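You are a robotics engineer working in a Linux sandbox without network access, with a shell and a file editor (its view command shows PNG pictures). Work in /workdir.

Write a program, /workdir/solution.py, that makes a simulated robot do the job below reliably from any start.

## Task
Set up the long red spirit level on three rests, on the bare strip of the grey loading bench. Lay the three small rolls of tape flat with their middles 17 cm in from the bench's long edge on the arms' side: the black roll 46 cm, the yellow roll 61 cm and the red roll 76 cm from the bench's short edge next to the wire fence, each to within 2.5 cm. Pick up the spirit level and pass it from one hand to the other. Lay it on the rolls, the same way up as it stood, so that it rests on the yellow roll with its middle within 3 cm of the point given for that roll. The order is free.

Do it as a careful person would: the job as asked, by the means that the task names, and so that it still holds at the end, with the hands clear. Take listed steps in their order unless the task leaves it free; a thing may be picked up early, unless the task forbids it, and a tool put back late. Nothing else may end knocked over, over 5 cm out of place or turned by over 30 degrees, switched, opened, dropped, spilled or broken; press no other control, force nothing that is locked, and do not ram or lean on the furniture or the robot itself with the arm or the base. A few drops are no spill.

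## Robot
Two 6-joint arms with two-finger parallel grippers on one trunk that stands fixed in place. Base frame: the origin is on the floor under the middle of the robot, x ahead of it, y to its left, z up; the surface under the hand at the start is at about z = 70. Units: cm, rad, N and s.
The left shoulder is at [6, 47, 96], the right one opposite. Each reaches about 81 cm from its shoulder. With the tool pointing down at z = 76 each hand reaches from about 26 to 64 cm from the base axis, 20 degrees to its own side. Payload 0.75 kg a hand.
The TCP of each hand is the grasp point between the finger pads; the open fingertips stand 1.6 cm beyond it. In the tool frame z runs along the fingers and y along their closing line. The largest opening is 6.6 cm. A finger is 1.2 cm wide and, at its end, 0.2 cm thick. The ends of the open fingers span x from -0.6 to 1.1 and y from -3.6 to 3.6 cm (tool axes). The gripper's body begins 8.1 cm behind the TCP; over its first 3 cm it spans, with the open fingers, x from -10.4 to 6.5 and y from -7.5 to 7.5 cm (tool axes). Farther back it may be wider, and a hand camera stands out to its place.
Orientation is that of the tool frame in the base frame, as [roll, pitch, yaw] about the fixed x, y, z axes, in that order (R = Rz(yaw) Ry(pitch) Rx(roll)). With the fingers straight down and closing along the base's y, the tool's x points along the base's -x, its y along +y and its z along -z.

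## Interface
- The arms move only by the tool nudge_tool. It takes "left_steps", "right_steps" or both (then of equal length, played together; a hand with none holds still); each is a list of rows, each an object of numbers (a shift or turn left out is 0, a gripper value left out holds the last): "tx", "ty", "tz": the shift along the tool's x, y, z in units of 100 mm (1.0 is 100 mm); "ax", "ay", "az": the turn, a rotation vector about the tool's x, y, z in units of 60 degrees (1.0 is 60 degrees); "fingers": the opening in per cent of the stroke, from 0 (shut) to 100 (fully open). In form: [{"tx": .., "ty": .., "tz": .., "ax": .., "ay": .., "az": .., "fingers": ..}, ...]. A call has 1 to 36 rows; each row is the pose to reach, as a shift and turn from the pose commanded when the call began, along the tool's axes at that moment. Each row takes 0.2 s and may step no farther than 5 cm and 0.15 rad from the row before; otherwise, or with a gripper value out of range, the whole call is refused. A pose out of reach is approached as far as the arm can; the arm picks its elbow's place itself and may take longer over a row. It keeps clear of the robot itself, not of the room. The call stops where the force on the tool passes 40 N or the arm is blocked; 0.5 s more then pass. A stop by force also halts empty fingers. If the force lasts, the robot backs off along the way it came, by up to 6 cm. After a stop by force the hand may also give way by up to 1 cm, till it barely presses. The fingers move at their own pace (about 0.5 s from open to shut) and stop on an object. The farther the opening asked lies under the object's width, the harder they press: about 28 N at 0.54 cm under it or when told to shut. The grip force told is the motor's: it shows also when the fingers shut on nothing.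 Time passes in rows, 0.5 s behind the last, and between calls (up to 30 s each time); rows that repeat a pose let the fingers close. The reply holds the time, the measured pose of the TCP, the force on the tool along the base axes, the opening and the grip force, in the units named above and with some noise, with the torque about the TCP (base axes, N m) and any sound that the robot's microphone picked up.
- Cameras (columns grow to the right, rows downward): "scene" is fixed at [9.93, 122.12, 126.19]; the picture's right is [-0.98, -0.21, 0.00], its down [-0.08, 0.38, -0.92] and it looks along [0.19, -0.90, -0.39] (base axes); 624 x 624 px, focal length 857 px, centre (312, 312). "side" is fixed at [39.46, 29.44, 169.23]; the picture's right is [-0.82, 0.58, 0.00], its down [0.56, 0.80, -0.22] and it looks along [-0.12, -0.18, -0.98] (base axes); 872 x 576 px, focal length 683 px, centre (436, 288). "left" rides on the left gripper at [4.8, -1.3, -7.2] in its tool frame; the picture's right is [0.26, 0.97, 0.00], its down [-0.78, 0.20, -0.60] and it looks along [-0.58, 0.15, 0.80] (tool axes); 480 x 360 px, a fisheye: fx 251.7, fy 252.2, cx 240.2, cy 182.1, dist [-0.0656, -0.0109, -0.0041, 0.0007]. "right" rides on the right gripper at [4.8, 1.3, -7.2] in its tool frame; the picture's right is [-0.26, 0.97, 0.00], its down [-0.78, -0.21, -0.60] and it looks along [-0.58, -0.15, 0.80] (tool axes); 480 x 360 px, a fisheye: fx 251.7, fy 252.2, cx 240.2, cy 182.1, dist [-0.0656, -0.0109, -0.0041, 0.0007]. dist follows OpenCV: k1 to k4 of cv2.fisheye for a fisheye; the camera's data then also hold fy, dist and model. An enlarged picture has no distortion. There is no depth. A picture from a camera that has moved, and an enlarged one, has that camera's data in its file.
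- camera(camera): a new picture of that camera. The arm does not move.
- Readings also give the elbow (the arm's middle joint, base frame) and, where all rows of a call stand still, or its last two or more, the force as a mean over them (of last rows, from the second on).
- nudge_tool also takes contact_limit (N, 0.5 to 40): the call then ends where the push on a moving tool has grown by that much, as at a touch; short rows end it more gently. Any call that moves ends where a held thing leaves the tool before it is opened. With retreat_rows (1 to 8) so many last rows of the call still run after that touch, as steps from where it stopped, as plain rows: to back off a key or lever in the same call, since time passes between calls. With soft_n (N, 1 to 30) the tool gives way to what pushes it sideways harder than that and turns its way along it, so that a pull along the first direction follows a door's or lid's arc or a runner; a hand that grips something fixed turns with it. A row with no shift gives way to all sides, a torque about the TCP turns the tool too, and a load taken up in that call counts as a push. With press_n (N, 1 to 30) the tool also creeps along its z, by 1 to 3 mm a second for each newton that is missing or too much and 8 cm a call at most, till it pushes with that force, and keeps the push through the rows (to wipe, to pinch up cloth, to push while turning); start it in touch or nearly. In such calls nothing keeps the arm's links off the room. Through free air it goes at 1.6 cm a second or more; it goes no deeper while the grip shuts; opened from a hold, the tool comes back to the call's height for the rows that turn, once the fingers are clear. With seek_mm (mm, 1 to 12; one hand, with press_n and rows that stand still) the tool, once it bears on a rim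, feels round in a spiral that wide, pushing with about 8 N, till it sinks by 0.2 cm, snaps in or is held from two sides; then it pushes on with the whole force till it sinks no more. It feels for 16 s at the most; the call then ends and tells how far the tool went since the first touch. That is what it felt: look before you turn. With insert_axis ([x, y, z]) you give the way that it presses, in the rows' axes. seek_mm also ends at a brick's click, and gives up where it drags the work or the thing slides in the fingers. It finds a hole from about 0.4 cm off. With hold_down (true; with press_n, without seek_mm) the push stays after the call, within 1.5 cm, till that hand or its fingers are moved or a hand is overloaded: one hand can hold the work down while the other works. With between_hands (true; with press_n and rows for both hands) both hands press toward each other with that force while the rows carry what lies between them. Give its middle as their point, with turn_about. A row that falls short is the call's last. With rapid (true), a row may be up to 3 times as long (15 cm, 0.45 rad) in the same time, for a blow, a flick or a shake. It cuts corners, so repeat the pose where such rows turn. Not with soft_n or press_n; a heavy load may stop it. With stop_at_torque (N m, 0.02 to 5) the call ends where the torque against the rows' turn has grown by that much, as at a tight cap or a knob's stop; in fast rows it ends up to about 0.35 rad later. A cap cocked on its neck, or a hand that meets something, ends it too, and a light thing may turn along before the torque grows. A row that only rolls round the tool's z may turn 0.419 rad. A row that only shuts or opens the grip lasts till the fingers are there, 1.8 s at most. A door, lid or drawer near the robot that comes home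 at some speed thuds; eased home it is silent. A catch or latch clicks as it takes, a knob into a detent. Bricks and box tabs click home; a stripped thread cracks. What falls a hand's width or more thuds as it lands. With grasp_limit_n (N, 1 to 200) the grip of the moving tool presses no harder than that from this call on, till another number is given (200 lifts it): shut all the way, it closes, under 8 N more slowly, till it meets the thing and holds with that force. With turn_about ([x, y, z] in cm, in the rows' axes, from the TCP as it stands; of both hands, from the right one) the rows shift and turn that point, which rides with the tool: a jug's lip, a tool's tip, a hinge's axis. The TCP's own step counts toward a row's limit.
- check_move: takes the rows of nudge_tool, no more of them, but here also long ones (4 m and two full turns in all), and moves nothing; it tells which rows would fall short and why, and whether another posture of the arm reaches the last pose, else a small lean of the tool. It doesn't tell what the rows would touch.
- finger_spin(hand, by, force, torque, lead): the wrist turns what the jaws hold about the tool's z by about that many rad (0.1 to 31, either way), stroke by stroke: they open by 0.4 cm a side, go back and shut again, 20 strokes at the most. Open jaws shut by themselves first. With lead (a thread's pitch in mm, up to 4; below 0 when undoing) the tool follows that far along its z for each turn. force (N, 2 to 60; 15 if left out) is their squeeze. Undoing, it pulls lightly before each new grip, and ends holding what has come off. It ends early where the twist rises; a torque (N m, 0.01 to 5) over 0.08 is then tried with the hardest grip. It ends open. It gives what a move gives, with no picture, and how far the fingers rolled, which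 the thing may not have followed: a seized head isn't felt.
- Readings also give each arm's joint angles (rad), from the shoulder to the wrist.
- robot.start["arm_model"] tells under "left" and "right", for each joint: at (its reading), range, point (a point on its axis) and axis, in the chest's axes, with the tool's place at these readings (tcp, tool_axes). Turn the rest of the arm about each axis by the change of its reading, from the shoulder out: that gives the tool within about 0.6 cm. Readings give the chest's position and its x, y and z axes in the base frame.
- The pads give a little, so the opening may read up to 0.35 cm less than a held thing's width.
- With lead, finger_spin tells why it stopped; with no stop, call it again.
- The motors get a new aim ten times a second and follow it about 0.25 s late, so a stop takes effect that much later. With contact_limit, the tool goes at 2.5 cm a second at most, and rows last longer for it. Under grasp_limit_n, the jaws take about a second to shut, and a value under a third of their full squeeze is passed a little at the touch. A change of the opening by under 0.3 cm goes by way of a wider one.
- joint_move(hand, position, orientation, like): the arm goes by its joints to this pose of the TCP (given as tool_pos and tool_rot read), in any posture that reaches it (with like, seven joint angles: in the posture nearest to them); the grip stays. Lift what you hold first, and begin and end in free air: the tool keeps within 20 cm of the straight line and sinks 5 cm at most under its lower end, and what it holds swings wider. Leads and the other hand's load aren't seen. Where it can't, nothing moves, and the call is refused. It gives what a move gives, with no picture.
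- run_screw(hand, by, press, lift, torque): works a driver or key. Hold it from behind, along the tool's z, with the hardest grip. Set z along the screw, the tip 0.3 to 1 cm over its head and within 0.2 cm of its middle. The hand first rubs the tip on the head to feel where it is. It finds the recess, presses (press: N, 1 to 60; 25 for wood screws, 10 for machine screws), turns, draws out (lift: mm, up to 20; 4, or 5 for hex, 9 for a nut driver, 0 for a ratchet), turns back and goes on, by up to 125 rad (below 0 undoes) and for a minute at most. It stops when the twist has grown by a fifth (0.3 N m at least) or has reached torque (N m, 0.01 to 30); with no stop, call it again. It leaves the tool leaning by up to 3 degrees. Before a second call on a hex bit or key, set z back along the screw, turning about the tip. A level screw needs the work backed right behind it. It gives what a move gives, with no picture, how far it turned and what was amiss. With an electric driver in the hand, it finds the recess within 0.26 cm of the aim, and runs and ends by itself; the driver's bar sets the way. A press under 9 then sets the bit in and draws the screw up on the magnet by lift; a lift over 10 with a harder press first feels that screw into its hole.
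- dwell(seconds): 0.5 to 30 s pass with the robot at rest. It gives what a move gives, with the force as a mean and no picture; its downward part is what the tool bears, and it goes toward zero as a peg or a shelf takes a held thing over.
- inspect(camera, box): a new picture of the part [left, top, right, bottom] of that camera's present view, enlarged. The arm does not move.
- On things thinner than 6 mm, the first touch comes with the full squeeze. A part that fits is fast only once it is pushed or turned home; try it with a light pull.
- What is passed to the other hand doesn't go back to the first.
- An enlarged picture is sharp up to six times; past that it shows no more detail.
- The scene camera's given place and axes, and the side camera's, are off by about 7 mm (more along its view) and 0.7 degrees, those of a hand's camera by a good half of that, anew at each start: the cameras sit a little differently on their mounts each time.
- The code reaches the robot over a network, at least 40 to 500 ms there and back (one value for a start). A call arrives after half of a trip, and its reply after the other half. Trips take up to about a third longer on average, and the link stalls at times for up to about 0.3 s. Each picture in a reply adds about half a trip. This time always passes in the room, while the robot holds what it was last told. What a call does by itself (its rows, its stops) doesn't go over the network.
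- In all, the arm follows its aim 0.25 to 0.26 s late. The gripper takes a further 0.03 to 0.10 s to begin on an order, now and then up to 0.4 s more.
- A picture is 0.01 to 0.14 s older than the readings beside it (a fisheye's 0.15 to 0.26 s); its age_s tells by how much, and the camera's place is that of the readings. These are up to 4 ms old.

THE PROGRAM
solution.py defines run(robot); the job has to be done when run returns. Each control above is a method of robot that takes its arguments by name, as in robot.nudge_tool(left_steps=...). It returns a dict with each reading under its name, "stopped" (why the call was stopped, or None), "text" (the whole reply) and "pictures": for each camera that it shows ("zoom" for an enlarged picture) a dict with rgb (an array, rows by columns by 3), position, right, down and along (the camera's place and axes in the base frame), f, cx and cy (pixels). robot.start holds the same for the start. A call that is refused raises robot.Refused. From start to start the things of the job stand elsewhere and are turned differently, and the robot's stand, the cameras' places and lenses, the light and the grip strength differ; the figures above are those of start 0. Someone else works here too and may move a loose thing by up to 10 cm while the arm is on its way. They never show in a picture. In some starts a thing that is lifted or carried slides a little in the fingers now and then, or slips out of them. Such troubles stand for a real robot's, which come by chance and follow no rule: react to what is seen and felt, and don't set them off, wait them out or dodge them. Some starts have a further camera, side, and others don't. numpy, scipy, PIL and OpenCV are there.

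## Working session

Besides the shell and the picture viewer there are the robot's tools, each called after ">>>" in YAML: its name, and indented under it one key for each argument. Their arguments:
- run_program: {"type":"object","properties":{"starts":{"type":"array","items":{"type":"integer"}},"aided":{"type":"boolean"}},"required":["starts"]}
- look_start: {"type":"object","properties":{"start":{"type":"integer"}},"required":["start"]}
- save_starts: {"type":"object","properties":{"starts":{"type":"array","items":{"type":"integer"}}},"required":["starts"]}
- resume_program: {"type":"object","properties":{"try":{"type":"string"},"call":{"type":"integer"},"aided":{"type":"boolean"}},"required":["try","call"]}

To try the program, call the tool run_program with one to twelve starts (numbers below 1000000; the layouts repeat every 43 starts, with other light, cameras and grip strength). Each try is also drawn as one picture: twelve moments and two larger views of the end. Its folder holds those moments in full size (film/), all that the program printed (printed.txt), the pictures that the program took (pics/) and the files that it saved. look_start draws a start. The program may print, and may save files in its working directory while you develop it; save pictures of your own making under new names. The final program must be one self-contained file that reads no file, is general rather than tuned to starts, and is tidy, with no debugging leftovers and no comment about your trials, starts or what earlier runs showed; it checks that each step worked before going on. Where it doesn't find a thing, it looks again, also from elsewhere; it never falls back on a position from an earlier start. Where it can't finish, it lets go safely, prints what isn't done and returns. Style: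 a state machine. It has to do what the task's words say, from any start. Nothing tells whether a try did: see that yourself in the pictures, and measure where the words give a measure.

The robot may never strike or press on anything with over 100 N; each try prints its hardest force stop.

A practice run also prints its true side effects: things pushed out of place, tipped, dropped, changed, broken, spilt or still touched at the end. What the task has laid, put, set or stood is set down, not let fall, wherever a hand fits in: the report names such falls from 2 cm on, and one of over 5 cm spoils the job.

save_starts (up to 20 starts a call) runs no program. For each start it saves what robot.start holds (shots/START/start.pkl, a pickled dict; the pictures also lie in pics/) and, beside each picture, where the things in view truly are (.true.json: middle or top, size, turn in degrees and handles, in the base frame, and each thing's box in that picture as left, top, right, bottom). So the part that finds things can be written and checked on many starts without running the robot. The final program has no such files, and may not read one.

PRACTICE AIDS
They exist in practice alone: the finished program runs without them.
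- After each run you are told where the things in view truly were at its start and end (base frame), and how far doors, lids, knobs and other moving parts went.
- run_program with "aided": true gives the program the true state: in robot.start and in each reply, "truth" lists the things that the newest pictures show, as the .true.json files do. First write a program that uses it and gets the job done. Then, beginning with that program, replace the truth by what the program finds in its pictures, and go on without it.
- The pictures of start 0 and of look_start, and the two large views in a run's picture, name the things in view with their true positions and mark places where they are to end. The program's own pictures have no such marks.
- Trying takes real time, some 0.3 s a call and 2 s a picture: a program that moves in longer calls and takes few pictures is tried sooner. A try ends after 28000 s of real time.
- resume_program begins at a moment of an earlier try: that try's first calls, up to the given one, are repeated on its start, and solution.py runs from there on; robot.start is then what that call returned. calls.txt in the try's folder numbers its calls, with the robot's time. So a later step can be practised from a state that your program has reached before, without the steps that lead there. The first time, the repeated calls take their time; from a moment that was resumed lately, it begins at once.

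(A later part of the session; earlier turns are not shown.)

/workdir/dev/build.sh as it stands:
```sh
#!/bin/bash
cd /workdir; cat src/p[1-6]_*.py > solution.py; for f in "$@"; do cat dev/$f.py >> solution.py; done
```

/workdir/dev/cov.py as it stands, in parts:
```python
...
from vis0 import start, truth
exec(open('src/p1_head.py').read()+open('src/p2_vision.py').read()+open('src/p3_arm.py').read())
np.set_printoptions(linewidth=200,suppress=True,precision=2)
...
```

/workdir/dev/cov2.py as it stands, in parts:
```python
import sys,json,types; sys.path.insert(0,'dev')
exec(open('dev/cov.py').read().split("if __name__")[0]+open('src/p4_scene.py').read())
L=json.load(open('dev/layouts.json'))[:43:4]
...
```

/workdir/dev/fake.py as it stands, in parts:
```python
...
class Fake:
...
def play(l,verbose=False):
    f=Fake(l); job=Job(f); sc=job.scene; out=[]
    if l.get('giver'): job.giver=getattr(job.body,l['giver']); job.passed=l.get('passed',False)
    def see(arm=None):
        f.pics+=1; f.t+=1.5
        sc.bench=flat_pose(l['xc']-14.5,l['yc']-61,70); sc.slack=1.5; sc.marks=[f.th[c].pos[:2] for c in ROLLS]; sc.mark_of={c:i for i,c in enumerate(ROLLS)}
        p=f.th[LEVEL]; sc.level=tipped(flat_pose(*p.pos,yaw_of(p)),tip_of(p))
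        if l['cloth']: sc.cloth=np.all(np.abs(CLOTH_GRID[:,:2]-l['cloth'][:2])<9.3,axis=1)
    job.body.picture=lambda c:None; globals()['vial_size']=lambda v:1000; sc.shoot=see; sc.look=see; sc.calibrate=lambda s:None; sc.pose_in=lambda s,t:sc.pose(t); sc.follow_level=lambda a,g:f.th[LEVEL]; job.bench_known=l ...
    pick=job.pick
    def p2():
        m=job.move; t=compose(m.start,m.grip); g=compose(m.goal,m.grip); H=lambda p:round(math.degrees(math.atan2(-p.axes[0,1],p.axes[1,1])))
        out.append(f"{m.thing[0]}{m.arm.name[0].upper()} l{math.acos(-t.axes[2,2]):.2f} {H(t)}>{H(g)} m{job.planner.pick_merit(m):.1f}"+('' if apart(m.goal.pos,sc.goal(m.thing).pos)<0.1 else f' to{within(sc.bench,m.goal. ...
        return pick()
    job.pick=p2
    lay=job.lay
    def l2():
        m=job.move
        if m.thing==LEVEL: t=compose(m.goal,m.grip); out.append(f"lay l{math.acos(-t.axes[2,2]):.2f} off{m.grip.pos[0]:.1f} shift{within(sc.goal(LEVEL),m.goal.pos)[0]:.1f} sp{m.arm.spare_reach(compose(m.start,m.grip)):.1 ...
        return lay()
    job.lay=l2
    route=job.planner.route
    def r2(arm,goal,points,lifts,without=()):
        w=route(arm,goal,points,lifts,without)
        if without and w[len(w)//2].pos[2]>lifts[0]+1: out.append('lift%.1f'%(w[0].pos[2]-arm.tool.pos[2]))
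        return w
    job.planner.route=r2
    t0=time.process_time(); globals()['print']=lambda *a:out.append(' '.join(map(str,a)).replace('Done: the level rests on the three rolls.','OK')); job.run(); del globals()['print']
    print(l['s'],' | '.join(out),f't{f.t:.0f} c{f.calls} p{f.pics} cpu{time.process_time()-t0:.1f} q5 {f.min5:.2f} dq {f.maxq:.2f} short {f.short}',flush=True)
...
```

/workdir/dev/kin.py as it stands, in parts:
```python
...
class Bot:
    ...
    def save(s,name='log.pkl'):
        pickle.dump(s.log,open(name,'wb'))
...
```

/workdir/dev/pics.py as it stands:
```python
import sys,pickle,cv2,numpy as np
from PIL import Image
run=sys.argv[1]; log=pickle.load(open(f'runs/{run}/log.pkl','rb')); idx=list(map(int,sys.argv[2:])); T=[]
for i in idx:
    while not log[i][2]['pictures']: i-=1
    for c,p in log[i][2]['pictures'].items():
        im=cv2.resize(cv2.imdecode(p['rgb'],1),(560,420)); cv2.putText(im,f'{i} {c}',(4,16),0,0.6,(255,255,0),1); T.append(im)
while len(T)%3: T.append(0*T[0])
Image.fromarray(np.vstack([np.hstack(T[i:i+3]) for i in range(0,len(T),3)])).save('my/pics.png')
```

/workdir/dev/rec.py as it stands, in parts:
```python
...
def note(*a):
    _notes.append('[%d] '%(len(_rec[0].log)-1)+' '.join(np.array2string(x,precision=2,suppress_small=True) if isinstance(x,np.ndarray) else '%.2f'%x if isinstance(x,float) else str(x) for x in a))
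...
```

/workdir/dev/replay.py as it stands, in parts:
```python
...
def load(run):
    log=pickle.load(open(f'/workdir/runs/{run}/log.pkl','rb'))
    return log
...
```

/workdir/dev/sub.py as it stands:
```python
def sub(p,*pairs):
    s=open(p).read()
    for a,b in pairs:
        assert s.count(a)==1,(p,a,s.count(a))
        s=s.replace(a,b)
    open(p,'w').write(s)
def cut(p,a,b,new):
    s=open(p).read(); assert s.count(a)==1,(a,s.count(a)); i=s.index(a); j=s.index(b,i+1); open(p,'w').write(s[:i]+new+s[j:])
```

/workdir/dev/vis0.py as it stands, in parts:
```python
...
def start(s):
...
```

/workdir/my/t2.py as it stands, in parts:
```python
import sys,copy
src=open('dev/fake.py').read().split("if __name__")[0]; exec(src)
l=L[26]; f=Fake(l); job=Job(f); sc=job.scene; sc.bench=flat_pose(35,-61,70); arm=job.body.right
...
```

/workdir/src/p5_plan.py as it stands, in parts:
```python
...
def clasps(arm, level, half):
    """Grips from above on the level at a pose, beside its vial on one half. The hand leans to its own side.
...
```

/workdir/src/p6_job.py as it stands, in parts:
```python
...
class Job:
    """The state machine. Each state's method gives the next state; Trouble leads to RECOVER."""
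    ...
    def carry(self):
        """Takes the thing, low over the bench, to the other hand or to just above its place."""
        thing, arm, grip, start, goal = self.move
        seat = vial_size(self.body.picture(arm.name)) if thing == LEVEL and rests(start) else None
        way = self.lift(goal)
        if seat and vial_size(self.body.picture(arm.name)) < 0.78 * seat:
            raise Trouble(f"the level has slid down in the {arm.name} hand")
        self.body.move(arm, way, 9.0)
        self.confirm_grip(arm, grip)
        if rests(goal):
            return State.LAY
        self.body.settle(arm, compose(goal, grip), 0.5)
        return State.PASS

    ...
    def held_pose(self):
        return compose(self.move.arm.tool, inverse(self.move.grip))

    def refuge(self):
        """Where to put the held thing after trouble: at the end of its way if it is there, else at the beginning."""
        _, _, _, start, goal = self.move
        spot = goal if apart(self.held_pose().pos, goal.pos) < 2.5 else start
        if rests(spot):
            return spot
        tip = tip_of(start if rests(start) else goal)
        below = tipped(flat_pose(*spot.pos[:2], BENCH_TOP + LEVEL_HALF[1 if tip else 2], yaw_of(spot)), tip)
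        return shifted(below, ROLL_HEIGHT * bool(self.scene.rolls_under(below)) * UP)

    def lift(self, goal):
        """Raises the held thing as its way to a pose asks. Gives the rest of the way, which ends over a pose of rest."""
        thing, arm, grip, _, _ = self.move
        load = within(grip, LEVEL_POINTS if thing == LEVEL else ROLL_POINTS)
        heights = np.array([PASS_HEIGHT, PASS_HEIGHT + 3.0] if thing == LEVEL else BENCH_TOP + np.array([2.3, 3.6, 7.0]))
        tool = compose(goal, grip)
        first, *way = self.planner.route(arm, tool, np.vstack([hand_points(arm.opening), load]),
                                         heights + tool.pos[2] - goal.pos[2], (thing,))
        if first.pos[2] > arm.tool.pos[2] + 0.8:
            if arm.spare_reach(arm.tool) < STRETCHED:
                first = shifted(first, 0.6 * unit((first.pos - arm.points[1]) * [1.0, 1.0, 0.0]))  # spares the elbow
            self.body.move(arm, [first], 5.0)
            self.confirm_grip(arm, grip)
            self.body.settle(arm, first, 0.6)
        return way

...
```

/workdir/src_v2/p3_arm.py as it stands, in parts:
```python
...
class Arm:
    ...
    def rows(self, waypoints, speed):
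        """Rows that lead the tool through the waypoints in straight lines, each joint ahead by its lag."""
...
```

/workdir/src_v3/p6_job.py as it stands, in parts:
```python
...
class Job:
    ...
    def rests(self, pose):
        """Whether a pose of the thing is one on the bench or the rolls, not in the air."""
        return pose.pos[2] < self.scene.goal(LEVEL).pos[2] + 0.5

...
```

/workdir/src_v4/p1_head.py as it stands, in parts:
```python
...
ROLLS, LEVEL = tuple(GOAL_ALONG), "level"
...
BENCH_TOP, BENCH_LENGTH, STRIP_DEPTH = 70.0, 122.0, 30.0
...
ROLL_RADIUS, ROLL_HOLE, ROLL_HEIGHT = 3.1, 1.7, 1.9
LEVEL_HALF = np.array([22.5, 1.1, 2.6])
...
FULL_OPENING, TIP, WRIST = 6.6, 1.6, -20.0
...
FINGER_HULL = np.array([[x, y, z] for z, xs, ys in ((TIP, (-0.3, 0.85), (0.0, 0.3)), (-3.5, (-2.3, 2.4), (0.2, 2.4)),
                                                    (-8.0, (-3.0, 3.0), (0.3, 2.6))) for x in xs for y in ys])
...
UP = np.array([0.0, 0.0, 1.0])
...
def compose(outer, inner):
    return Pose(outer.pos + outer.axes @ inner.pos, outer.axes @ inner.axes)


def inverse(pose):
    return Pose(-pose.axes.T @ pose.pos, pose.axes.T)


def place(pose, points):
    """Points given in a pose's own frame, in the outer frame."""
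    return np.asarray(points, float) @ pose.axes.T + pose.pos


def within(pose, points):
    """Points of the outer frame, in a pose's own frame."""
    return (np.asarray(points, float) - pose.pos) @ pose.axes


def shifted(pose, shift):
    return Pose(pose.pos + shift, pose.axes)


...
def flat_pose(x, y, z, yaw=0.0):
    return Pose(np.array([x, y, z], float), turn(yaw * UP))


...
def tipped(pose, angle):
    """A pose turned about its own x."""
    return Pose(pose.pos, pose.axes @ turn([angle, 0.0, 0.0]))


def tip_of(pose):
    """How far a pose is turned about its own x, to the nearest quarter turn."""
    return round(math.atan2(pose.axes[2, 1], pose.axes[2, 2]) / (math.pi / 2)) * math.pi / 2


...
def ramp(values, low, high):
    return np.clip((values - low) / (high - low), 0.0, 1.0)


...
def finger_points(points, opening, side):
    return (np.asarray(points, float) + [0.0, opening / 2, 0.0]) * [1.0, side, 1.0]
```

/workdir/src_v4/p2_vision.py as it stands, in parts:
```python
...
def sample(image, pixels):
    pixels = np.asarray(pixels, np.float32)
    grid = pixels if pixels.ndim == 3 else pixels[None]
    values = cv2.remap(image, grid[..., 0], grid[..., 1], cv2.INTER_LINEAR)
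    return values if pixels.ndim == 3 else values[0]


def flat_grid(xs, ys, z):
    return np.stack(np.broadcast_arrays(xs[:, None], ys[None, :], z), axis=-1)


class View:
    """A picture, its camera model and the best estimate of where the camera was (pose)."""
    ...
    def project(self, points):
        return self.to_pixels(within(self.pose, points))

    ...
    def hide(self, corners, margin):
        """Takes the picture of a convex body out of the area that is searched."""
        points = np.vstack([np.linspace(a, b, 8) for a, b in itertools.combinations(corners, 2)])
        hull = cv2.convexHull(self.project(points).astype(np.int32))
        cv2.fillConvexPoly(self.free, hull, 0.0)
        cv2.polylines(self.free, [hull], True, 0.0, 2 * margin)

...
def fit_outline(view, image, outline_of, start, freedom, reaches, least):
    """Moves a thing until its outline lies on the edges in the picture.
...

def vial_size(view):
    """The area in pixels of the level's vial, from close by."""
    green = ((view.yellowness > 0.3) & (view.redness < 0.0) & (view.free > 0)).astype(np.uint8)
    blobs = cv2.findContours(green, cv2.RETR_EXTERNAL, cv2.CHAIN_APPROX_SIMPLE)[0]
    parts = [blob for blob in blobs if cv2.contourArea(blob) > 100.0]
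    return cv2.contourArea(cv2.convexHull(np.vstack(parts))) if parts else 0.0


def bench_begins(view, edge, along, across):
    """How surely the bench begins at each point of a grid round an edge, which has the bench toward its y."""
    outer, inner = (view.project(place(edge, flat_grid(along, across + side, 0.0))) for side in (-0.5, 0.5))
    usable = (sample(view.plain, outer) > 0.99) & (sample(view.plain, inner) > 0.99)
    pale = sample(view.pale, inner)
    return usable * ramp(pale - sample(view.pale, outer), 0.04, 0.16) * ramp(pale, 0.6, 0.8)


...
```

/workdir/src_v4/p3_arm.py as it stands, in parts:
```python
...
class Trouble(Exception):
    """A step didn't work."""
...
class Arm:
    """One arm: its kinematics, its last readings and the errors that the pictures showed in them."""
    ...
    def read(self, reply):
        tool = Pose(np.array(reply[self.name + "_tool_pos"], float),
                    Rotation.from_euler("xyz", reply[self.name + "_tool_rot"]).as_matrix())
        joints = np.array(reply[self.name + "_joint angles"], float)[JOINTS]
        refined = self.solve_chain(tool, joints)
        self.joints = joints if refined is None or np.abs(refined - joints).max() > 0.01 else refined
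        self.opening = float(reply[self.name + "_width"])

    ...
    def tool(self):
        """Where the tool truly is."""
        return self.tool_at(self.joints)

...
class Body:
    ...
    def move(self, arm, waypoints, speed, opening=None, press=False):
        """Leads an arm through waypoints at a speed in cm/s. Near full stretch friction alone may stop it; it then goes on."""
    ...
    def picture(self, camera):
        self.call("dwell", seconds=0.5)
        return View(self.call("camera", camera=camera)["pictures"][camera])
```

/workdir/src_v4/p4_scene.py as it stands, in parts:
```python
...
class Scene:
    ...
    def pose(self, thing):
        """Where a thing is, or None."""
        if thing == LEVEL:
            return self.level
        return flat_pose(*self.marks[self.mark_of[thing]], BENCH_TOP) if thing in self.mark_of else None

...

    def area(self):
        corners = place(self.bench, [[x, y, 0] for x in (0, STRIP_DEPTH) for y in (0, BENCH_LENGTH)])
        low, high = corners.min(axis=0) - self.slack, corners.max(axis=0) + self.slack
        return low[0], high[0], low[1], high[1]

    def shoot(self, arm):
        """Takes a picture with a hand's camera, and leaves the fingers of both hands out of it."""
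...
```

View /workdir/my/pics.png

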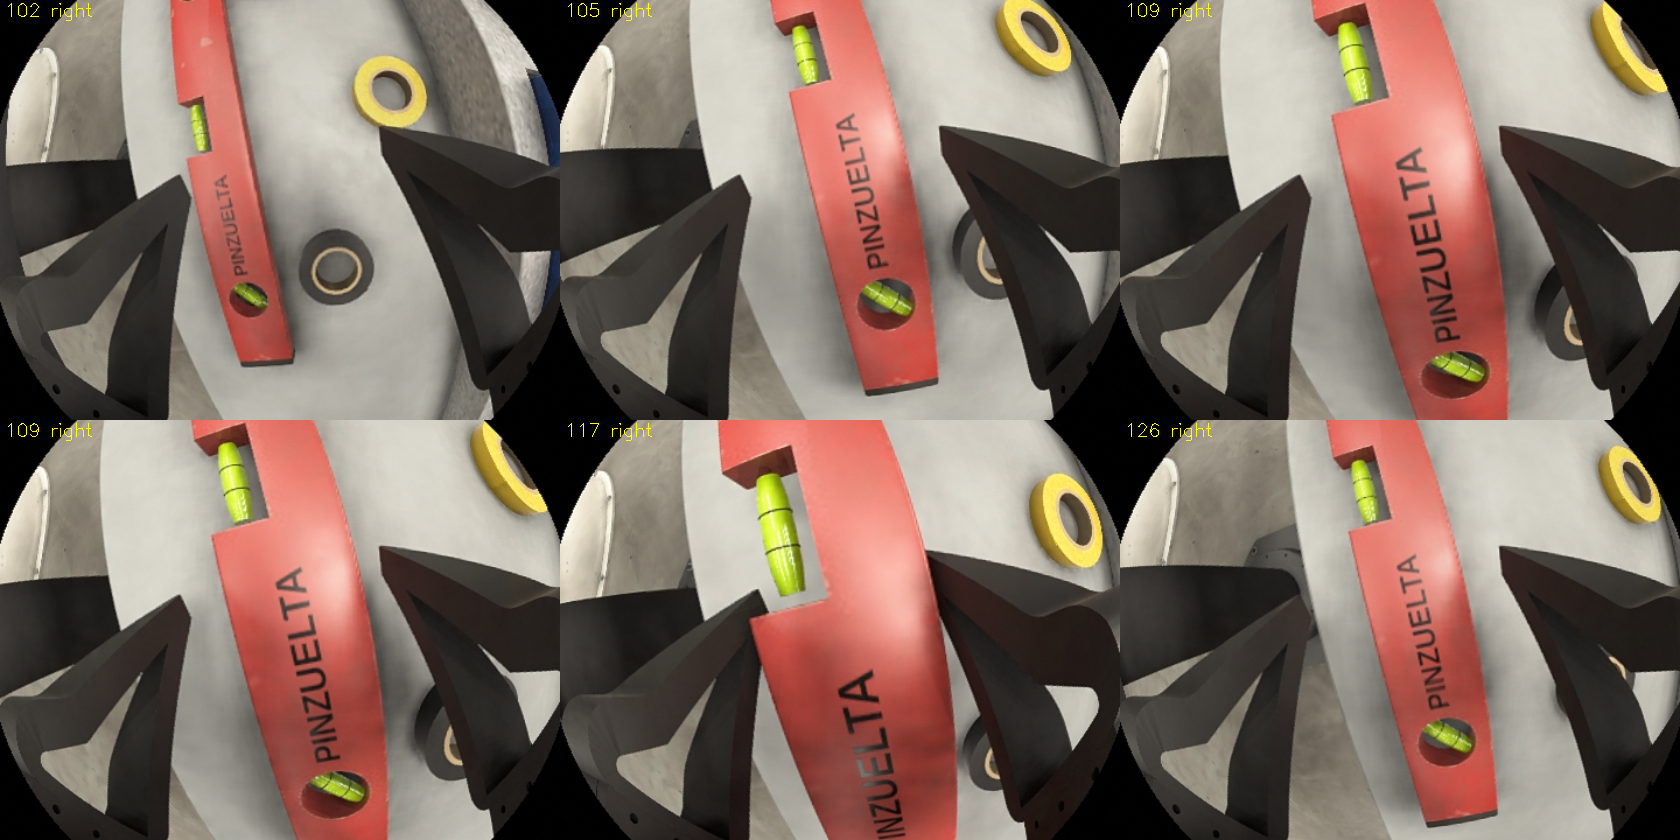

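```bash
cd /workdir && cat > dev/vial.py <<'E'
import sys,pickle,glob
exec(''.join(open(f).read() for f in sorted(glob.glob('src/p[1-6]_*.py'))))
for run in sys.argv[1:]:
    log=pickle.load(open(f'runs/{run}/log.pkl','rb')); out=[]; last=None
    for i,(n,k,r) in enumerate(log):
        if 'left_width' in r: last=r
        if n=='camera' and last[k['camera']+'_width']<5.5:
            p=dict(r['pictures'][k['camera']]); p['rgb']=cv2.imdecode(p['rgb'],1); v=View(p)
            L=[x for x in r.get('truth',[]) if x['name']=='spirit level']
            out.append('%d:%.0f(%.1f)'%(i,vial_size(v),last[k['camera']+'_tool_pos'][2]-L[0]['centre'][2] if L else 0))
    print(run,' '.join(out))
E
python3 dev/vial.py $(ls runs | grep -E "^01[56]"); python3 dev/pics.py 016_start216 119 122 140 143
```

```text
015_start12 87:15094(4.4) 91:22238(1.4) 94:2283(1.4) 110:14917(4.4) 114:22344(1.2) 117:18476(1.2) 156:962(4.0) 161:1746(1.2) 165:1746(1.3)
015_start215 90:1396(3.6) 95:2762(0.4) 98:2808(0.3)
015_start220 95:1520(4.1) 100:3337(1.0) 103:3409(1.0)
015_start221 88:1622(4.1) 92:3283(0.9) 95:3350(0.9)
015_start241 88:1404(4.3) 92:2927(1.1) 95:3003(1.1)
015_start243 89:1559(4.2) 93:3204(1.1) 96:2520(1.1)
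015_start25 107:1534(4.2) 114:3190(1.0) 117:3248(1.0)
015_start7 92:1458(4.2) 96:2975(1.1) 99:2996(1.1)
016_start216 91:1523(4.0) 96:3021(0.9) 99:3042(0.8) 114:1473(4.1) 119:10816(0.9) 122:3039(0.8) 139:1487(4.1) 143:2893(1.1) 146:2934(1.0)
016_start217 88:1596(3.6) 92:3601(0.5) 95:2920(0.4) 114:2360(0.4) 117:24474(0.3)
016_start218 90:1439(3.9) 96:2813(0.7) 99:2849(0.8) 113:1365(4.3) 117:2846(1.1) 120:2876(1.2)
016_start219 107:1572(3.4) 112:3254(0.4) 115:3266(0.4) 130:1446(3.5) 134:2898(0.6) 137:2928(0.5)
016_start223 88:1713(4.5) 92:3560(1.4) 95:3646(1.4) 109:1604(4.7) 115:3537(1.3) 118:3552(1.3)
016_start224 104:1494(3.8) 108:2961(0.8) 122:1466(4.0) 126:3021(0.8) 129:3058(0.8) 143:1446(4.0) 147:3031(0.9) 150:3095(0.9)
```

View /workdir/my/pics.png

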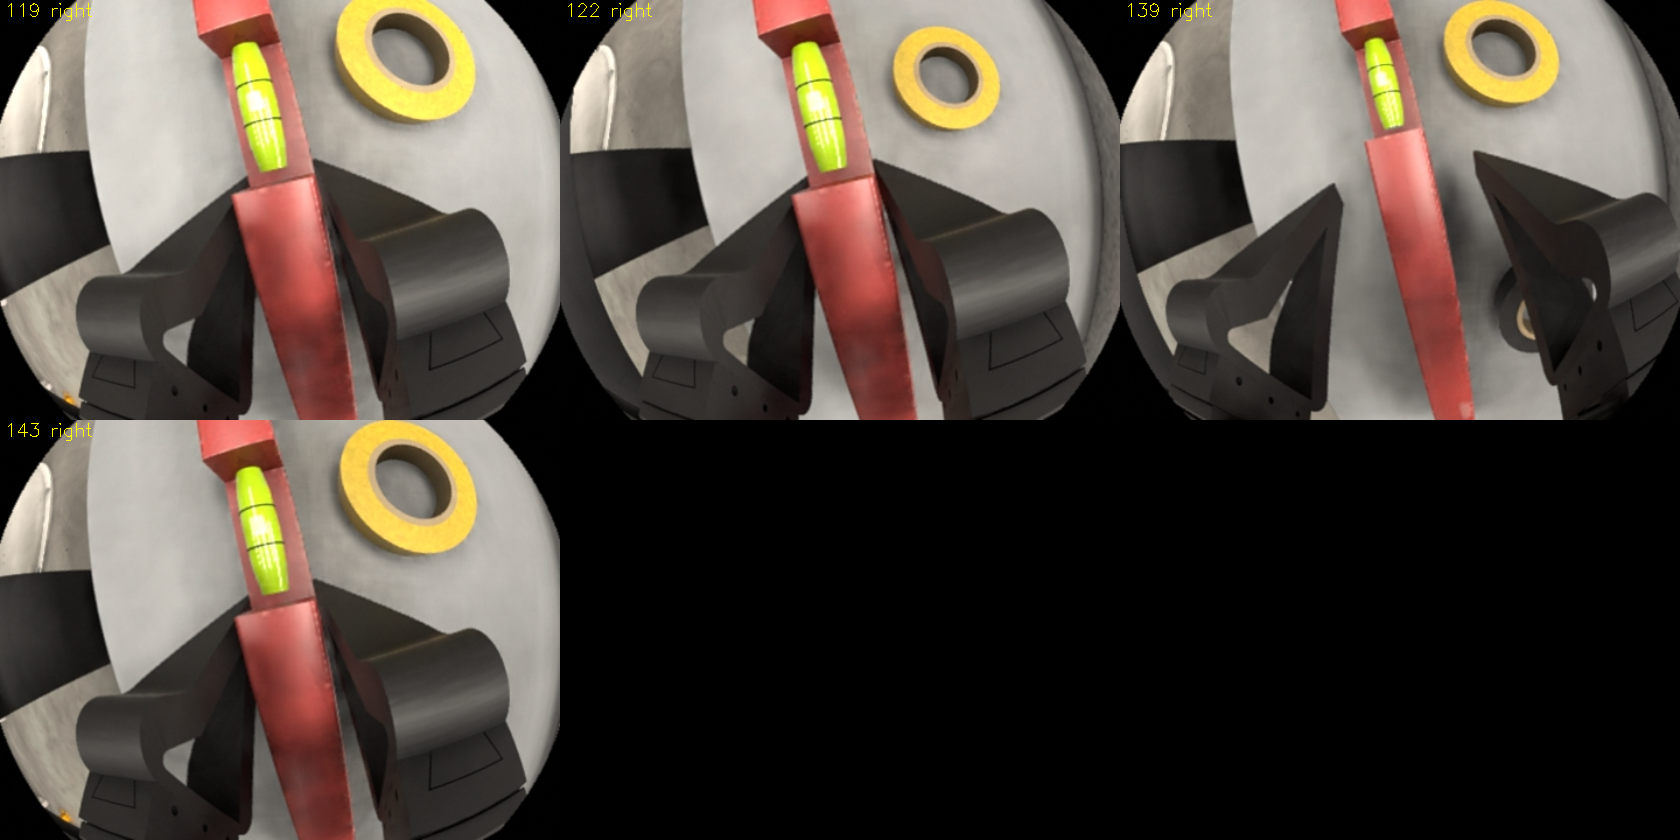

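```bash
cd /workdir && python3 - <<'E'
exec(open('dev/sub.py').read())
cut('src/p2_vision.py','def vial_size(view):','def bench_begins(','''def level_breadth(view, level):
    """How broad the level's middle shows in the plane of its upper face. It shrinks if the level sinks below that pose."""
    face = tipped(level, -tip_of(level))
    height = LEVEL_HALF[1 if tip_of(level) else 2]
    points = place(face, flat_grid(np.arange(-6.0, 6.0, 0.2), np.arange(-4.0, 4.0, 0.05), height))
    return 8.0 * np.mean(sample(view.redness, view.project(points)) > 0.15)


''')
sub('src/p6_job.py',
('''        seat = vial_size(self.body.picture(arm.name)) if thing == LEVEL and rests(start) else None
        way = self.lift(goal)
        if seat and vial_size(self.body.picture(arm.name)) < 0.78 * seat:
''','''        breadth = level_breadth(self.scene.shoot(arm).view, self.held_pose()) if thing == LEVEL and rests(start) else None
        way = self.lift(goal)
        if breadth and level_breadth(self.scene.shoot(arm).view, self.held_pose()) < 0.82 * breadth:
'''))
sub('dev/fake.py',("globals()['vial_size']=lambda v:1000; sc.shoot=see;","globals()['level_breadth']=lambda v,l:2.2; sc.shoot=lambda a:(see(),namedtuple('S','view')(None))[1];"))
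E
cat > dev/vial.py <<'E'
import sys,pickle,glob
exec(''.join(open(f).read() for f in sorted(glob.glob('src/p[1-6]_*.py'))))
for run in sys.argv[1:]:
    log=pickle.load(open(f'runs/{run}/log.pkl','rb')); out=[]; last=None
    for i,(n,k,r) in enumerate(log):
        if 'left_width' in r: last=r
        if n=='camera' and last[k['camera']+'_width']<5.5:
            h=k['camera']; p=dict(r['pictures'][h]); p['rgb']=cv2.imdecode(p['rgb'],1); v=View(p)
            L=[x for x in r.get('truth',[]) if x['name']=='spirit level']
            arm=Arm(log[0][2],h); arm.read(last); lean=math.acos(-arm.tool.axes[2,2])
            lv=flat_pose(0,0,72.6,math.pi/2)
            if L and L[0]['tilt']>45: lv=tipped(flat_pose(0,0,71.1,math.pi/2),-math.pi/2)
            g=clasps(arm,lv,arm.side)[3 if lean>0.56 else 0]
            out.append('%d:%.2f(%.1f)'%(i,level_breadth(v,compose(arm.tool,inverse(g))),last[h+'_tool_pos'][2]-L[0]['centre'][2] if L else 0))
    print(run,' '.join(out))
E
python3 dev/vial.py $(ls runs | grep -E "^01[56]")
```

```text
015_start12 87:0.81(4.4) 91:1.19(1.4) 94:1.02(1.4) 110:0.74(4.4) 114:1.08(1.2) 117:0.98(1.2) 156:0.79(4.0) 161:1.05(1.2) 165:1.08(1.3)
015_start215 90:0.85(3.6) 95:1.23(0.4) 98:1.15(0.3)
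015_start220 95:0.88(4.1) 100:1.16(1.0) 103:1.14(1.0)
015_start221 88:0.88(4.1) 92:1.20(0.9) 95:1.17(0.9)
015_start241 88:0.82(4.3) 92:1.08(1.1) 95:1.09(1.1)
015_start243 89:0.81(4.2) 93:1.16(1.1) 96:1.13(1.1)
015_start25 107:0.91(4.2) 114:1.27(1.0) 117:1.13(1.0)
015_start7 92:0.85(4.2) 96:1.16(1.1) 99:1.12(1.1)
016_start216 91:0.91(4.0) 96:1.19(0.9) 99:1.21(0.8) 114:0.79(4.1) 119:1.08(0.9) 122:1.15(0.8) 139:0.80(4.1) 143:1.05(1.1) 146:1.13(1.0)
016_start217 88:0.94(3.6) 92:1.34(0.5) 95:1.18(0.4) 114:2.29(0.4) 117:3.17(0.3)
016_start218 90:0.76(3.9) 96:1.06(0.7) 99:1.04(0.8) 113:0.74(4.3) 117:0.97(1.1) 120:1.00(1.2)
016_start219 107:0.90(3.4) 112:1.18(0.4) 115:1.23(0.4) 130:0.83(3.5) 134:1.10(0.6) 137:1.16(0.5)
016_start223 88:0.85(4.5) 92:1.25(1.4) 95:1.22(1.4) 109:0.84(4.7) 115:1.17(1.3) 118:1.20(1.3)
016_start224 104:0.93(3.8) 108:1.14(0.8) 122:0.92(4.0) 126:1.12(0.8) 129:1.16(0.8) 143:0.95(4.0) 147:1.20(0.9) 150:1.23(0.9)
```

```bash
cd /workdir && cat > dev/vial2.py <<'E'
import sys,pickle,glob
exec(''.join(open(f).read() for f in sorted(glob.glob('src/p[1-6]_*.py'))))
from PIL import Image
T=[]
for run in sys.argv[1:]:
    log=pickle.load(open(f'runs/{run}/log.pkl','rb')); out=[]; last=None
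    for i,(n,k,r) in enumerate(log):
        if 'left_width' in r: last=r
        if n=='camera' and last[k['camera']+'_width']<5.5:
            h=k['camera']; p=dict(r['pictures'][h]); p['rgb']=cv2.imdecode(p['rgb'],1); v=View(p)
            L=[x for x in r.get('truth',[]) if x['name']=='spirit level']
            arm=Arm(log[0][2],h); arm.read(last); lean=math.acos(-arm.tool.axes[2,2])
            lv=flat_pose(0,0,72.6,math.pi/2)
            if L and L[0]['tilt']>45: lv=tipped(flat_pose(0,0,71.1,math.pi/2),-math.pi/2)
            g=clasps(arm,lv,arm.side)[3 if lean>0.56 else 0]; guess=compose(arm.tool,inverse(g))
            for side in(-1,1): v.hide(place(arm.tool,finger_points(FINGER_HULL,arm.opening,side)),4)
            fit=fit_outline(v,-v.redness,level_outline,guess,[1.0,0.5,1.0,0.03,0.05,0.03],(30,15,8,4,2),0.05)
            out.append('%d:%s s%.2f n%d(%.1f)'%(i,within(guess,fit.pose.pos).round(1),fit.support,fit.count,last[h+'_tool_pos'][2]-L[0]['centre'][2] if L else 0))
            if run.endswith(('12','217')) and arm.opening<5.19:
                m=np.clip((v.redness+0.1)*500,0,255).astype(np.uint8); im=np.dstack([m]*3); im[v.free==0]//=2
                for q in fit.pixels: cv2.circle(im,tuple(np.round(q).astype(int)),1,(0,255,0),-1)
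                T.append(im)
    print(run,' '.join(out))
while len(T)%4: T.append(0*T[0])
Image.fromarray(np.vstack([np.hstack(T[i:i+4]) for i in range(0,len(T),4)])).save('my/pics.png')
E
python3 dev/vial2.py 015_start12 015_start25 015_start243 016_start216 016_start217 016_start224
```

```text
015_start12 87:[ 0.1 -0.9 -0.7] s0.45 n17(4.4) 91:[-0.  -0.2 -0.2] s1.00 n13(1.4) 94:[-0.7 -0.5 -0.4] s1.00 n13(1.4) 110:[ 0.1 -0.9 -0.7] s0.45 n17(4.4) 114:[ 0.  -0.4 -0.5] s0.79 n11(1.2) 117:[ 0.  -0.4 -0.4] s0.79 n11(1.2) 156:[-0.1 -0.5 -3.8] s0.60 n27(4.0) 161:[-0.1 -0.6 -0.6] s0.80 n12(1.2) 165:[-0.1 -0.6 -0.6] s0.80 n12(1.3)
015_start25 107:[-1.8  0.4 -2.1] s0.66 n45(4.2) 114:[-0.6  0.5 -0.5] s0.49 n26(1.0) 117:[-0.7  0.7 -0.6] s0.75 n39(1.0)
015_start243 89:[-1.4 -0.  -2.3] s0.83 n38(4.2) 93:[ 0.2  0.2 -0.1] s0.96 n22(1.1) 96:[ 0.2  0.2 -0.1] s0.83 n20(1.1)
016_start216 91:[ 1.2 -0.1 -2.5] s0.79 n55(4.0) 96:[-0.3 -0.1 -0.4] s0.93 n27(0.9) 99:[-0.4 -0.1 -0.4] s0.97 n28(0.8) 114:[ 1.2 -0.3 -3.3] s1.00 n47(4.1) 119:[-0.3 -0.1 -0.4] s0.93 n26(0.9) 122:[-0.3 -0.1 -0.5] s1.00 n29(0.8) 139:[ 1.1 -0.2 -2.4] s0.83 n57(4.1) 143:[-0.  -0.3 -0.4] s0.79 n11(1.1) 146:[-0.  -0.1 -0.7] s0.90 n26(1.0)
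016_start217 88:[ 0.1 -0.2 -2.2] s0.87 n39(3.6) 92:[-0.  -0.1  0.4] s0.95 n21(0.5) 95:[-0.  -0.1  0.3] s1.00 n23(0.4) 114:[ 0.  -0.6 -0.1] s1.00 n29(0.4) 117:[-0.  -0.6 -0.1] s1.00 n29(0.3)
016_start224 104:[-0.1  0.  -1.8] s0.82 n32(3.8) 108:[-0.5  0.4  0.1] s0.82 n18(0.8) 122:[-0.1  0.1 -1.8] s0.88 n36(4.0) 126:[-0.6  0.3  0.1] s0.90 n19(0.8) 129:[-0.6  0.4  0.1] s0.95 n21(0.8) 143:[-0.   0.1 -1.9] s0.86 n36(4.0) 147:[-0.5  0.3  0.1] s0.90 n19(0.9) 150:[-0.7  0.5 -0.5] s0.48 n25(0.9)
```

View /workdir/my/pics.png

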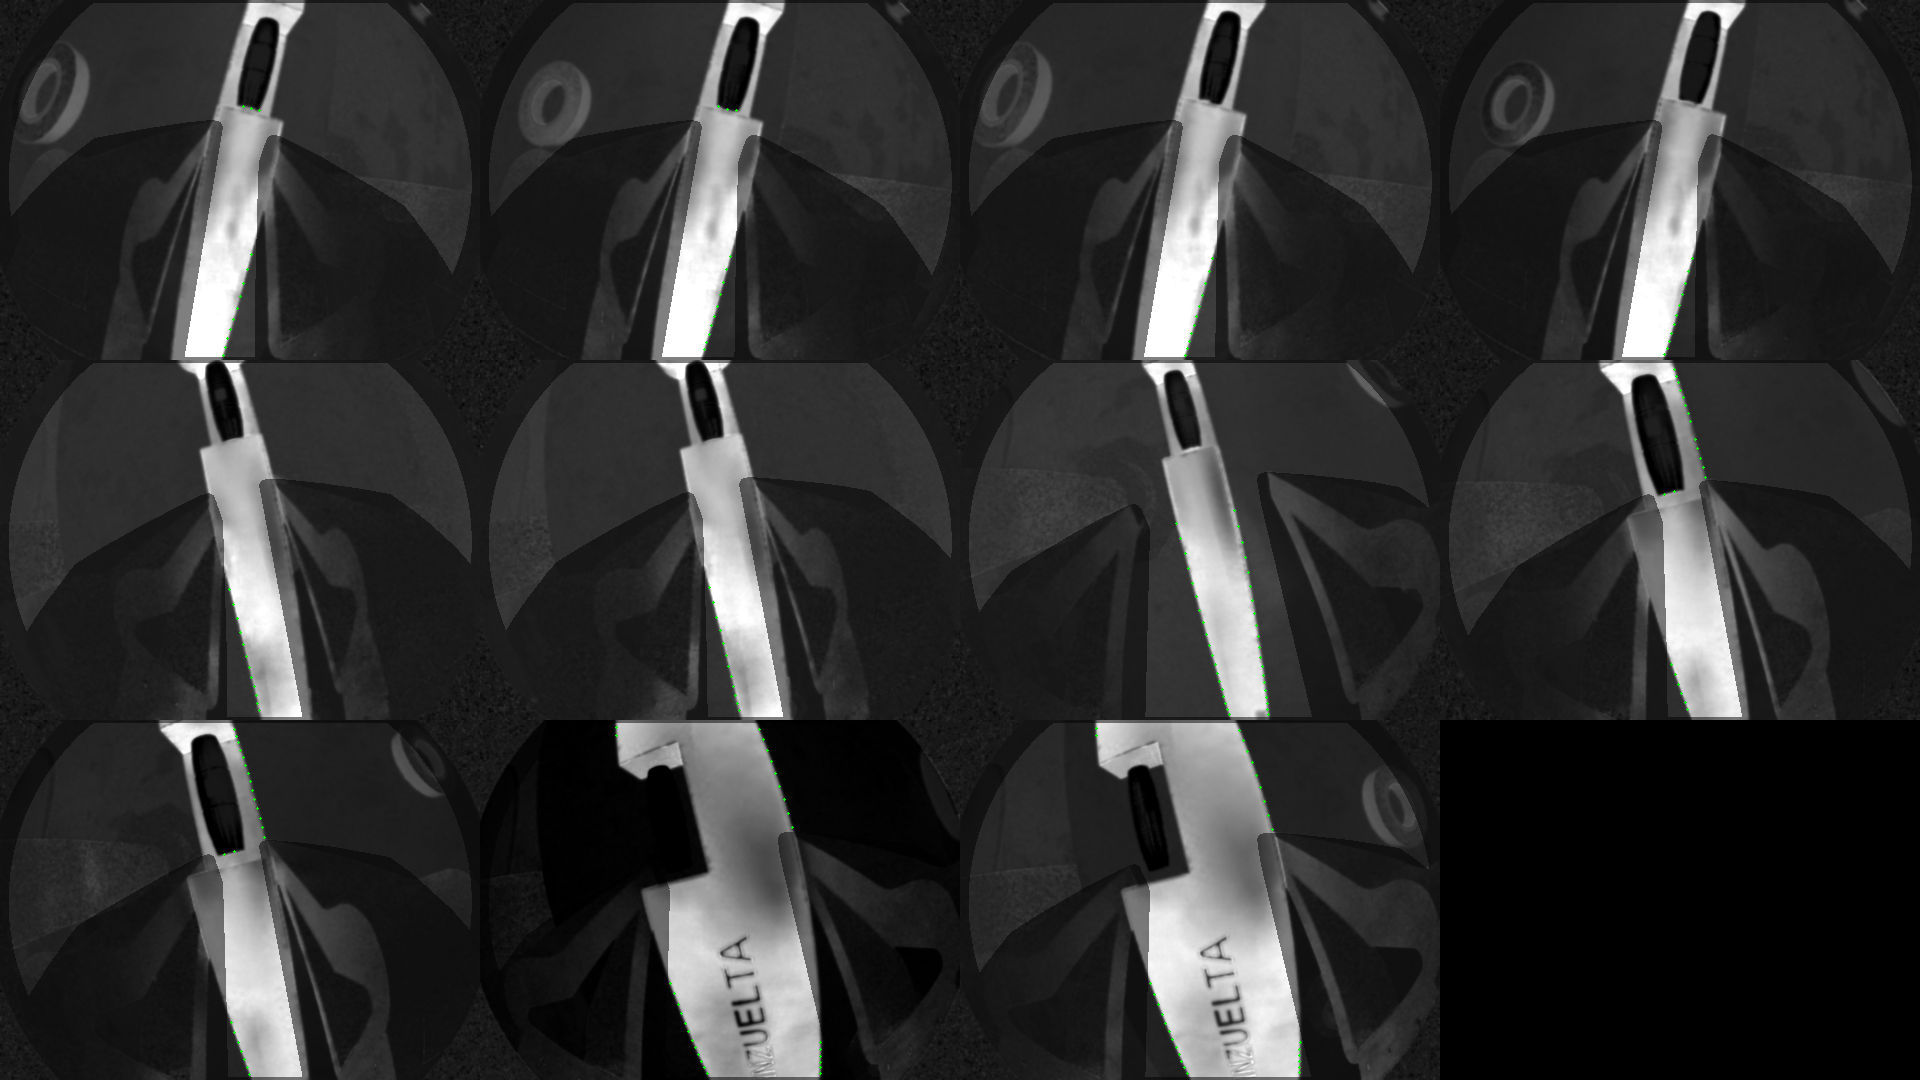

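```bash
cd /workdir && python3 - <<'E'
exec(open('dev/sub.py').read())
cut('src/p2_vision.py','def level_breadth(view, level):','def bench_begins(','''def level_likeness(first, second, level):
    """How alike two pictures show the middle of the level that their own hand holds, from 0 to 1."""
    face = tipped(level, -tip_of(level))
    pixels = second.project(place(face, flat_grid(np.arange(-4.0, 4.0, 0.1), np.arange(-3.0, 3.0, 0.1), 1.5)))
    reds = [ramp(sample(view.redness, pixels), 0.08, 0.16) for view in (first, second)]
    return np.minimum(*reds).sum() / max(np.maximum(*reds).sum(), 1.0)


''')
sub('src/p6_job.py',
('''        breadth = level_breadth(self.scene.shoot(arm).view, self.held_pose()) if thing == LEVEL and rests(start) else None
        way = self.lift(goal)
        if breadth and level_breadth(self.scene.shoot(arm).view, self.held_pose()) < 0.82 * breadth:
''','''        seated = self.scene.shoot(arm).view if thing == LEVEL and rests(start) else None
        way = self.lift(goal)
        if seated and level_likeness(seated, self.scene.shoot(arm).view, self.held_pose()) < 0.65:
'''))
sub('dev/fake.py',("globals()['level_breadth']=lambda v,l:2.2;","globals()['level_likeness']=lambda a,b,l:1.0;"))
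E
cat > dev/vial.py <<'E'
import sys,pickle,glob
exec(''.join(open(f).read() for f in sorted(glob.glob('src/p[1-6]_*.py'))))
def slid(v,level,d):
    # the same picture with the level d cm lower: warp by the plane of its top
    import copy
    w=copy.copy(v); rows,cols=np.indices(v.redness.shape); px=np.column_stack([cols.ravel(),rows.ravel()]).astype(float)
    rays=v.rays(px)@v.pose.axes.T; z=level.pos[2]+2.0-d; t=(z-v.pose.pos[2])/np.minimum(rays[:,2],-0.05); P=v.pose.pos+rays*t[:,None]+d*UP
    w.redness=sample(v.redness,v.project(P).reshape(*rows.shape,2)); return w
for run in sys.argv[1:]:
    log=pickle.load(open(f'runs/{run}/log.pkl','rb')); out=[]; last=None; prev=None
    for i,(n,k,r) in enumerate(log):
        if 'left_width' in r: last=r
        if n=='camera' and last[k['camera']+'_width']<5.5:
            h=k['camera']; p=dict(r['pictures'][h]); p['rgb']=cv2.imdecode(p['rgb'],1); v=View(p)
            L=[x for x in r.get('truth',[]) if x['name']=='spirit level']
            arm=Arm(log[0][2],h); arm.read(last); lean=math.acos(-arm.tool.axes[2,2])
            lv=flat_pose(0,0,72.6,math.pi/2)
            if L and L[0]['tilt']>45: lv=tipped(flat_pose(0,0,71.1,math.pi/2),-math.pi/2)
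            g=clasps(arm,lv,arm.side)[3 if lean>0.56 else 0]; held=compose(arm.tool,inverse(g)); d=last[h+'_tool_pos'][2]-L[0]['centre'][2]
            if prev and i-prev[0]<9:
                out.append('%d:%.2f(%.1f)'%(i,level_likeness(prev[1],v,held),d-prev[2])+('' if abs(d-prev[2])>1 else '[%s]'%' '.join('%.2f'%level_likeness(prev[1],slid(v,held,s),held) for s in(0.5,1,1.5,2.5))))
            prev=(i,v,d)
    print(run,' '.join(out))
E
python3 dev/vial.py $(ls runs | grep -E "^01[56]")
```

```text
015_start12 91:0.53(-3.0) 94:0.93(0.0)[0.76 0.62 0.51 0.41] 114:0.51(-3.2) 117:0.90(0.0)[0.73 0.60 0.51 0.42] 161:0.52(-2.8) 165:0.96(0.2)[0.80 0.68 0.62 0.52]
015_start215 95:0.54(-3.2) 98:0.97(-0.1)[0.75 0.61 0.51 0.38]
015_start220 100:0.43(-3.1) 103:0.93(0.0)[0.75 0.60 0.49 0.33]
015_start221 92:0.49(-3.2) 95:0.91(-0.0)[0.74 0.61 0.54 0.44]
015_start241 92:0.58(-3.3) 95:0.96(0.1)[0.77 0.62 0.53 0.41]
015_start243 93:0.44(-3.1) 96:0.97(0.0)[0.77 0.60 0.51 0.37]
015_start25 114:0.52(-3.2) 117:0.89(0.0)[0.70 0.58 0.49 0.37]
015_start7 96:0.52(-3.1) 99:0.96(0.0)[0.76 0.62 0.53 0.40]
016_start216 96:0.52(-3.1) 99:0.98(-0.1)[0.75 0.58 0.48 0.34] 119:0.47(-3.3) 122:0.96(-0.0)[0.73 0.56 0.46 0.32] 143:0.55(-3.0) 146:0.96(-0.1)[0.72 0.57 0.47 0.33]
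016_start217 92:0.37(-3.1) 95:0.92(-0.1)[0.75 0.61 0.52 0.42] 117:0.82(-0.1)[0.72 0.61 0.52 0.39]
016_start218 96:0.49(-3.2) 99:0.97(0.1)[0.78 0.64 0.53 0.42] 117:0.51(-3.2) 120:0.96(0.1)[0.78 0.64 0.51 0.39]
016_start219 112:0.34(-3.1) 115:0.94(-0.0)[0.76 0.63 0.54 0.41] 134:0.46(-3.0) 137:0.96(-0.0)[0.79 0.64 0.55 0.44]
016_start223 92:0.44(-3.1) 95:0.96(-0.0)[0.76 0.62 0.52 0.38] 115:0.47(-3.4) 118:0.94(0.0)[0.74 0.59 0.50 0.37]
016_start224 108:0.41(-3.0) 126:0.43(-3.1) 129:0.93(-0.0)[0.70 0.57 0.49 0.37] 147:0.47(-3.1) 150:0.97(0.0)[0.74 0.61 0.51 0.39]
```

```bash
cd /workdir && cat > dev/e8.py <<'E'


# ---- experiment: the level is pushed over just before its first grip
_shut0=Job.shut; _st={}
def _shut(job,arm,grip):
    if job.move.thing==LEVEL and _st.get('job') is not job:
        _st['job']=job; inset=within(job.scene.bench,job.move.start.pos)[0]
        sign=1.0 if inset<6.5 else -1.0; print('pushed over',sign,'at %.1f'%inset); note('DROP push',sign)
        up=shifted(arm.tool,2.0*UP); job.body.move(arm,[up],5.0,FULL_OPENING)
        job.body.move(arm,[shifted(up,[sign*5.2,0,0])],4.0)
        job.giver=arm; job.scene.level_rests=list(itertools.product((BENCH_TOP,BENCH_TOP+ROLL_HEIGHT),(False,True)))
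        raise Trouble('pushed over')
    _shut0(job,arm,grip)
Job.shut=_shut
E
dev/build.sh rec trace e8; python3 - <<'E'
import json
for l in json.load(open('/workdir/dev/layouts.json')): print(l['s'],int(l['xc']-14.5),int(l['yc']),'%.1f'%(l['level'][0]-l['xc']+14.5),end=' | ')
E
```

```text
0 30 5 9.6 | 1 25 0 2.0 | 2 35 0 1.5 | 3 30 5 1.2 | 4 30 5 5.1 | 5 35 0 2.5 | 6 35 5 1.7 | 7 35 0 3.1 | 8 25 0 2.9 | 9 30 -5 1.0 | 10 35 0 1.5 | 11 30 0 4.0 | 12 35 -5 5.1 | 13 30 5 4.7 | 14 30 -5 3.1 | 15 30 0 3.4 | 16 25 0 4.4 | 17 30 0 3.1 | 18 30 0 3.5 | 19 25 0 4.5 | 20 30 0 5.1 | 21 35 5 3.7 | 22 30 5 3.8 | 23 30 5 5.8 | 24 25 5 2.2 | 25 35 5 3.5 | 26 35 0 4.1 | 27 25 5 2.8 | 28 35 -5 2.1 | 29 25 5 3.1 | 30 35 -5 2.1 | 31 35 -5 3.2 | 32 30 0 3.4 | 33 25 0 2.2 | 34 25 0 0.9 | 35 30 0 1.7 | 36 30 0 2.3 | 37 35 0 5.7 | 38 25 0 3.0 | 39 25 -5 6.4 | 40 25 -5 1.4 | 41 30 -5 10.0 | 42 30 0 3.1 | 43 30 5 9.6 | 44 25 0 2.0 | 45 35 0 1.5 | 46 30 5 1.2 | 47 30 5 5.1 | 48 35 0 2.5 | 49 35 5 1.7 | 50 35 0 3.1 | 51 25 0 2.9 | 52 30 -5 1.0 | 53 35 0 1.5 | 54 30 0 4.0 | 55 35 -5 5.1 | 56 30 5 4.7 | 57 30 -5 3.1 | 58 30 0 3.4 | 59 25 0 4.4 | 
```

```bash
cd /workdir && python3 - <<'E'
exec(open('dev/sub.py').read())
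sub('src/p4_scene.py',
('''    def area(self):''','''    def off_the_edge(self, pose):
        """A pose, drawn in a little if it is close to the bench's long edge."""
        return shifted(pose, np.clip(3.0 - within(self.bench, pose.pos)[0], 0.0, 1.3) * self.bench.axes[:, 0])

    def area(self):'''))
sub('src/p6_job.py',
('''        if rests(spot):
            return spot
''','''        if rests(spot):
            return self.scene.off_the_edge(spot)
'''),
('''        if first.pos[2] > arm.tool.pos[2] + 0.8:
''','''        if first.pos[2] > arm.tool.pos[2] + 0.8:
            first = self.scene.off_the_edge(first)
'''))
E
dev/build.sh rec trace e8; python3 dev/fake.py 3 | cut -c1-300
```

```text
3 rL l0.10 -28>-33 m6.0 sp19/12 | bR l0.10 29>54 m6.0 sp22/6 | yL l0.25 -52>-34 m5.9 sp7/6 | lL l0.48 90>90 m6.0 to[17.  56.   7.1] off3.7 roll0 sp30/6 | lay l0.48 off-3.7 shift0.0 sp6.1/2.7 | OK t192 c70 p23 cpu6.9 q5 0.41 dq 0.22 short 0
```

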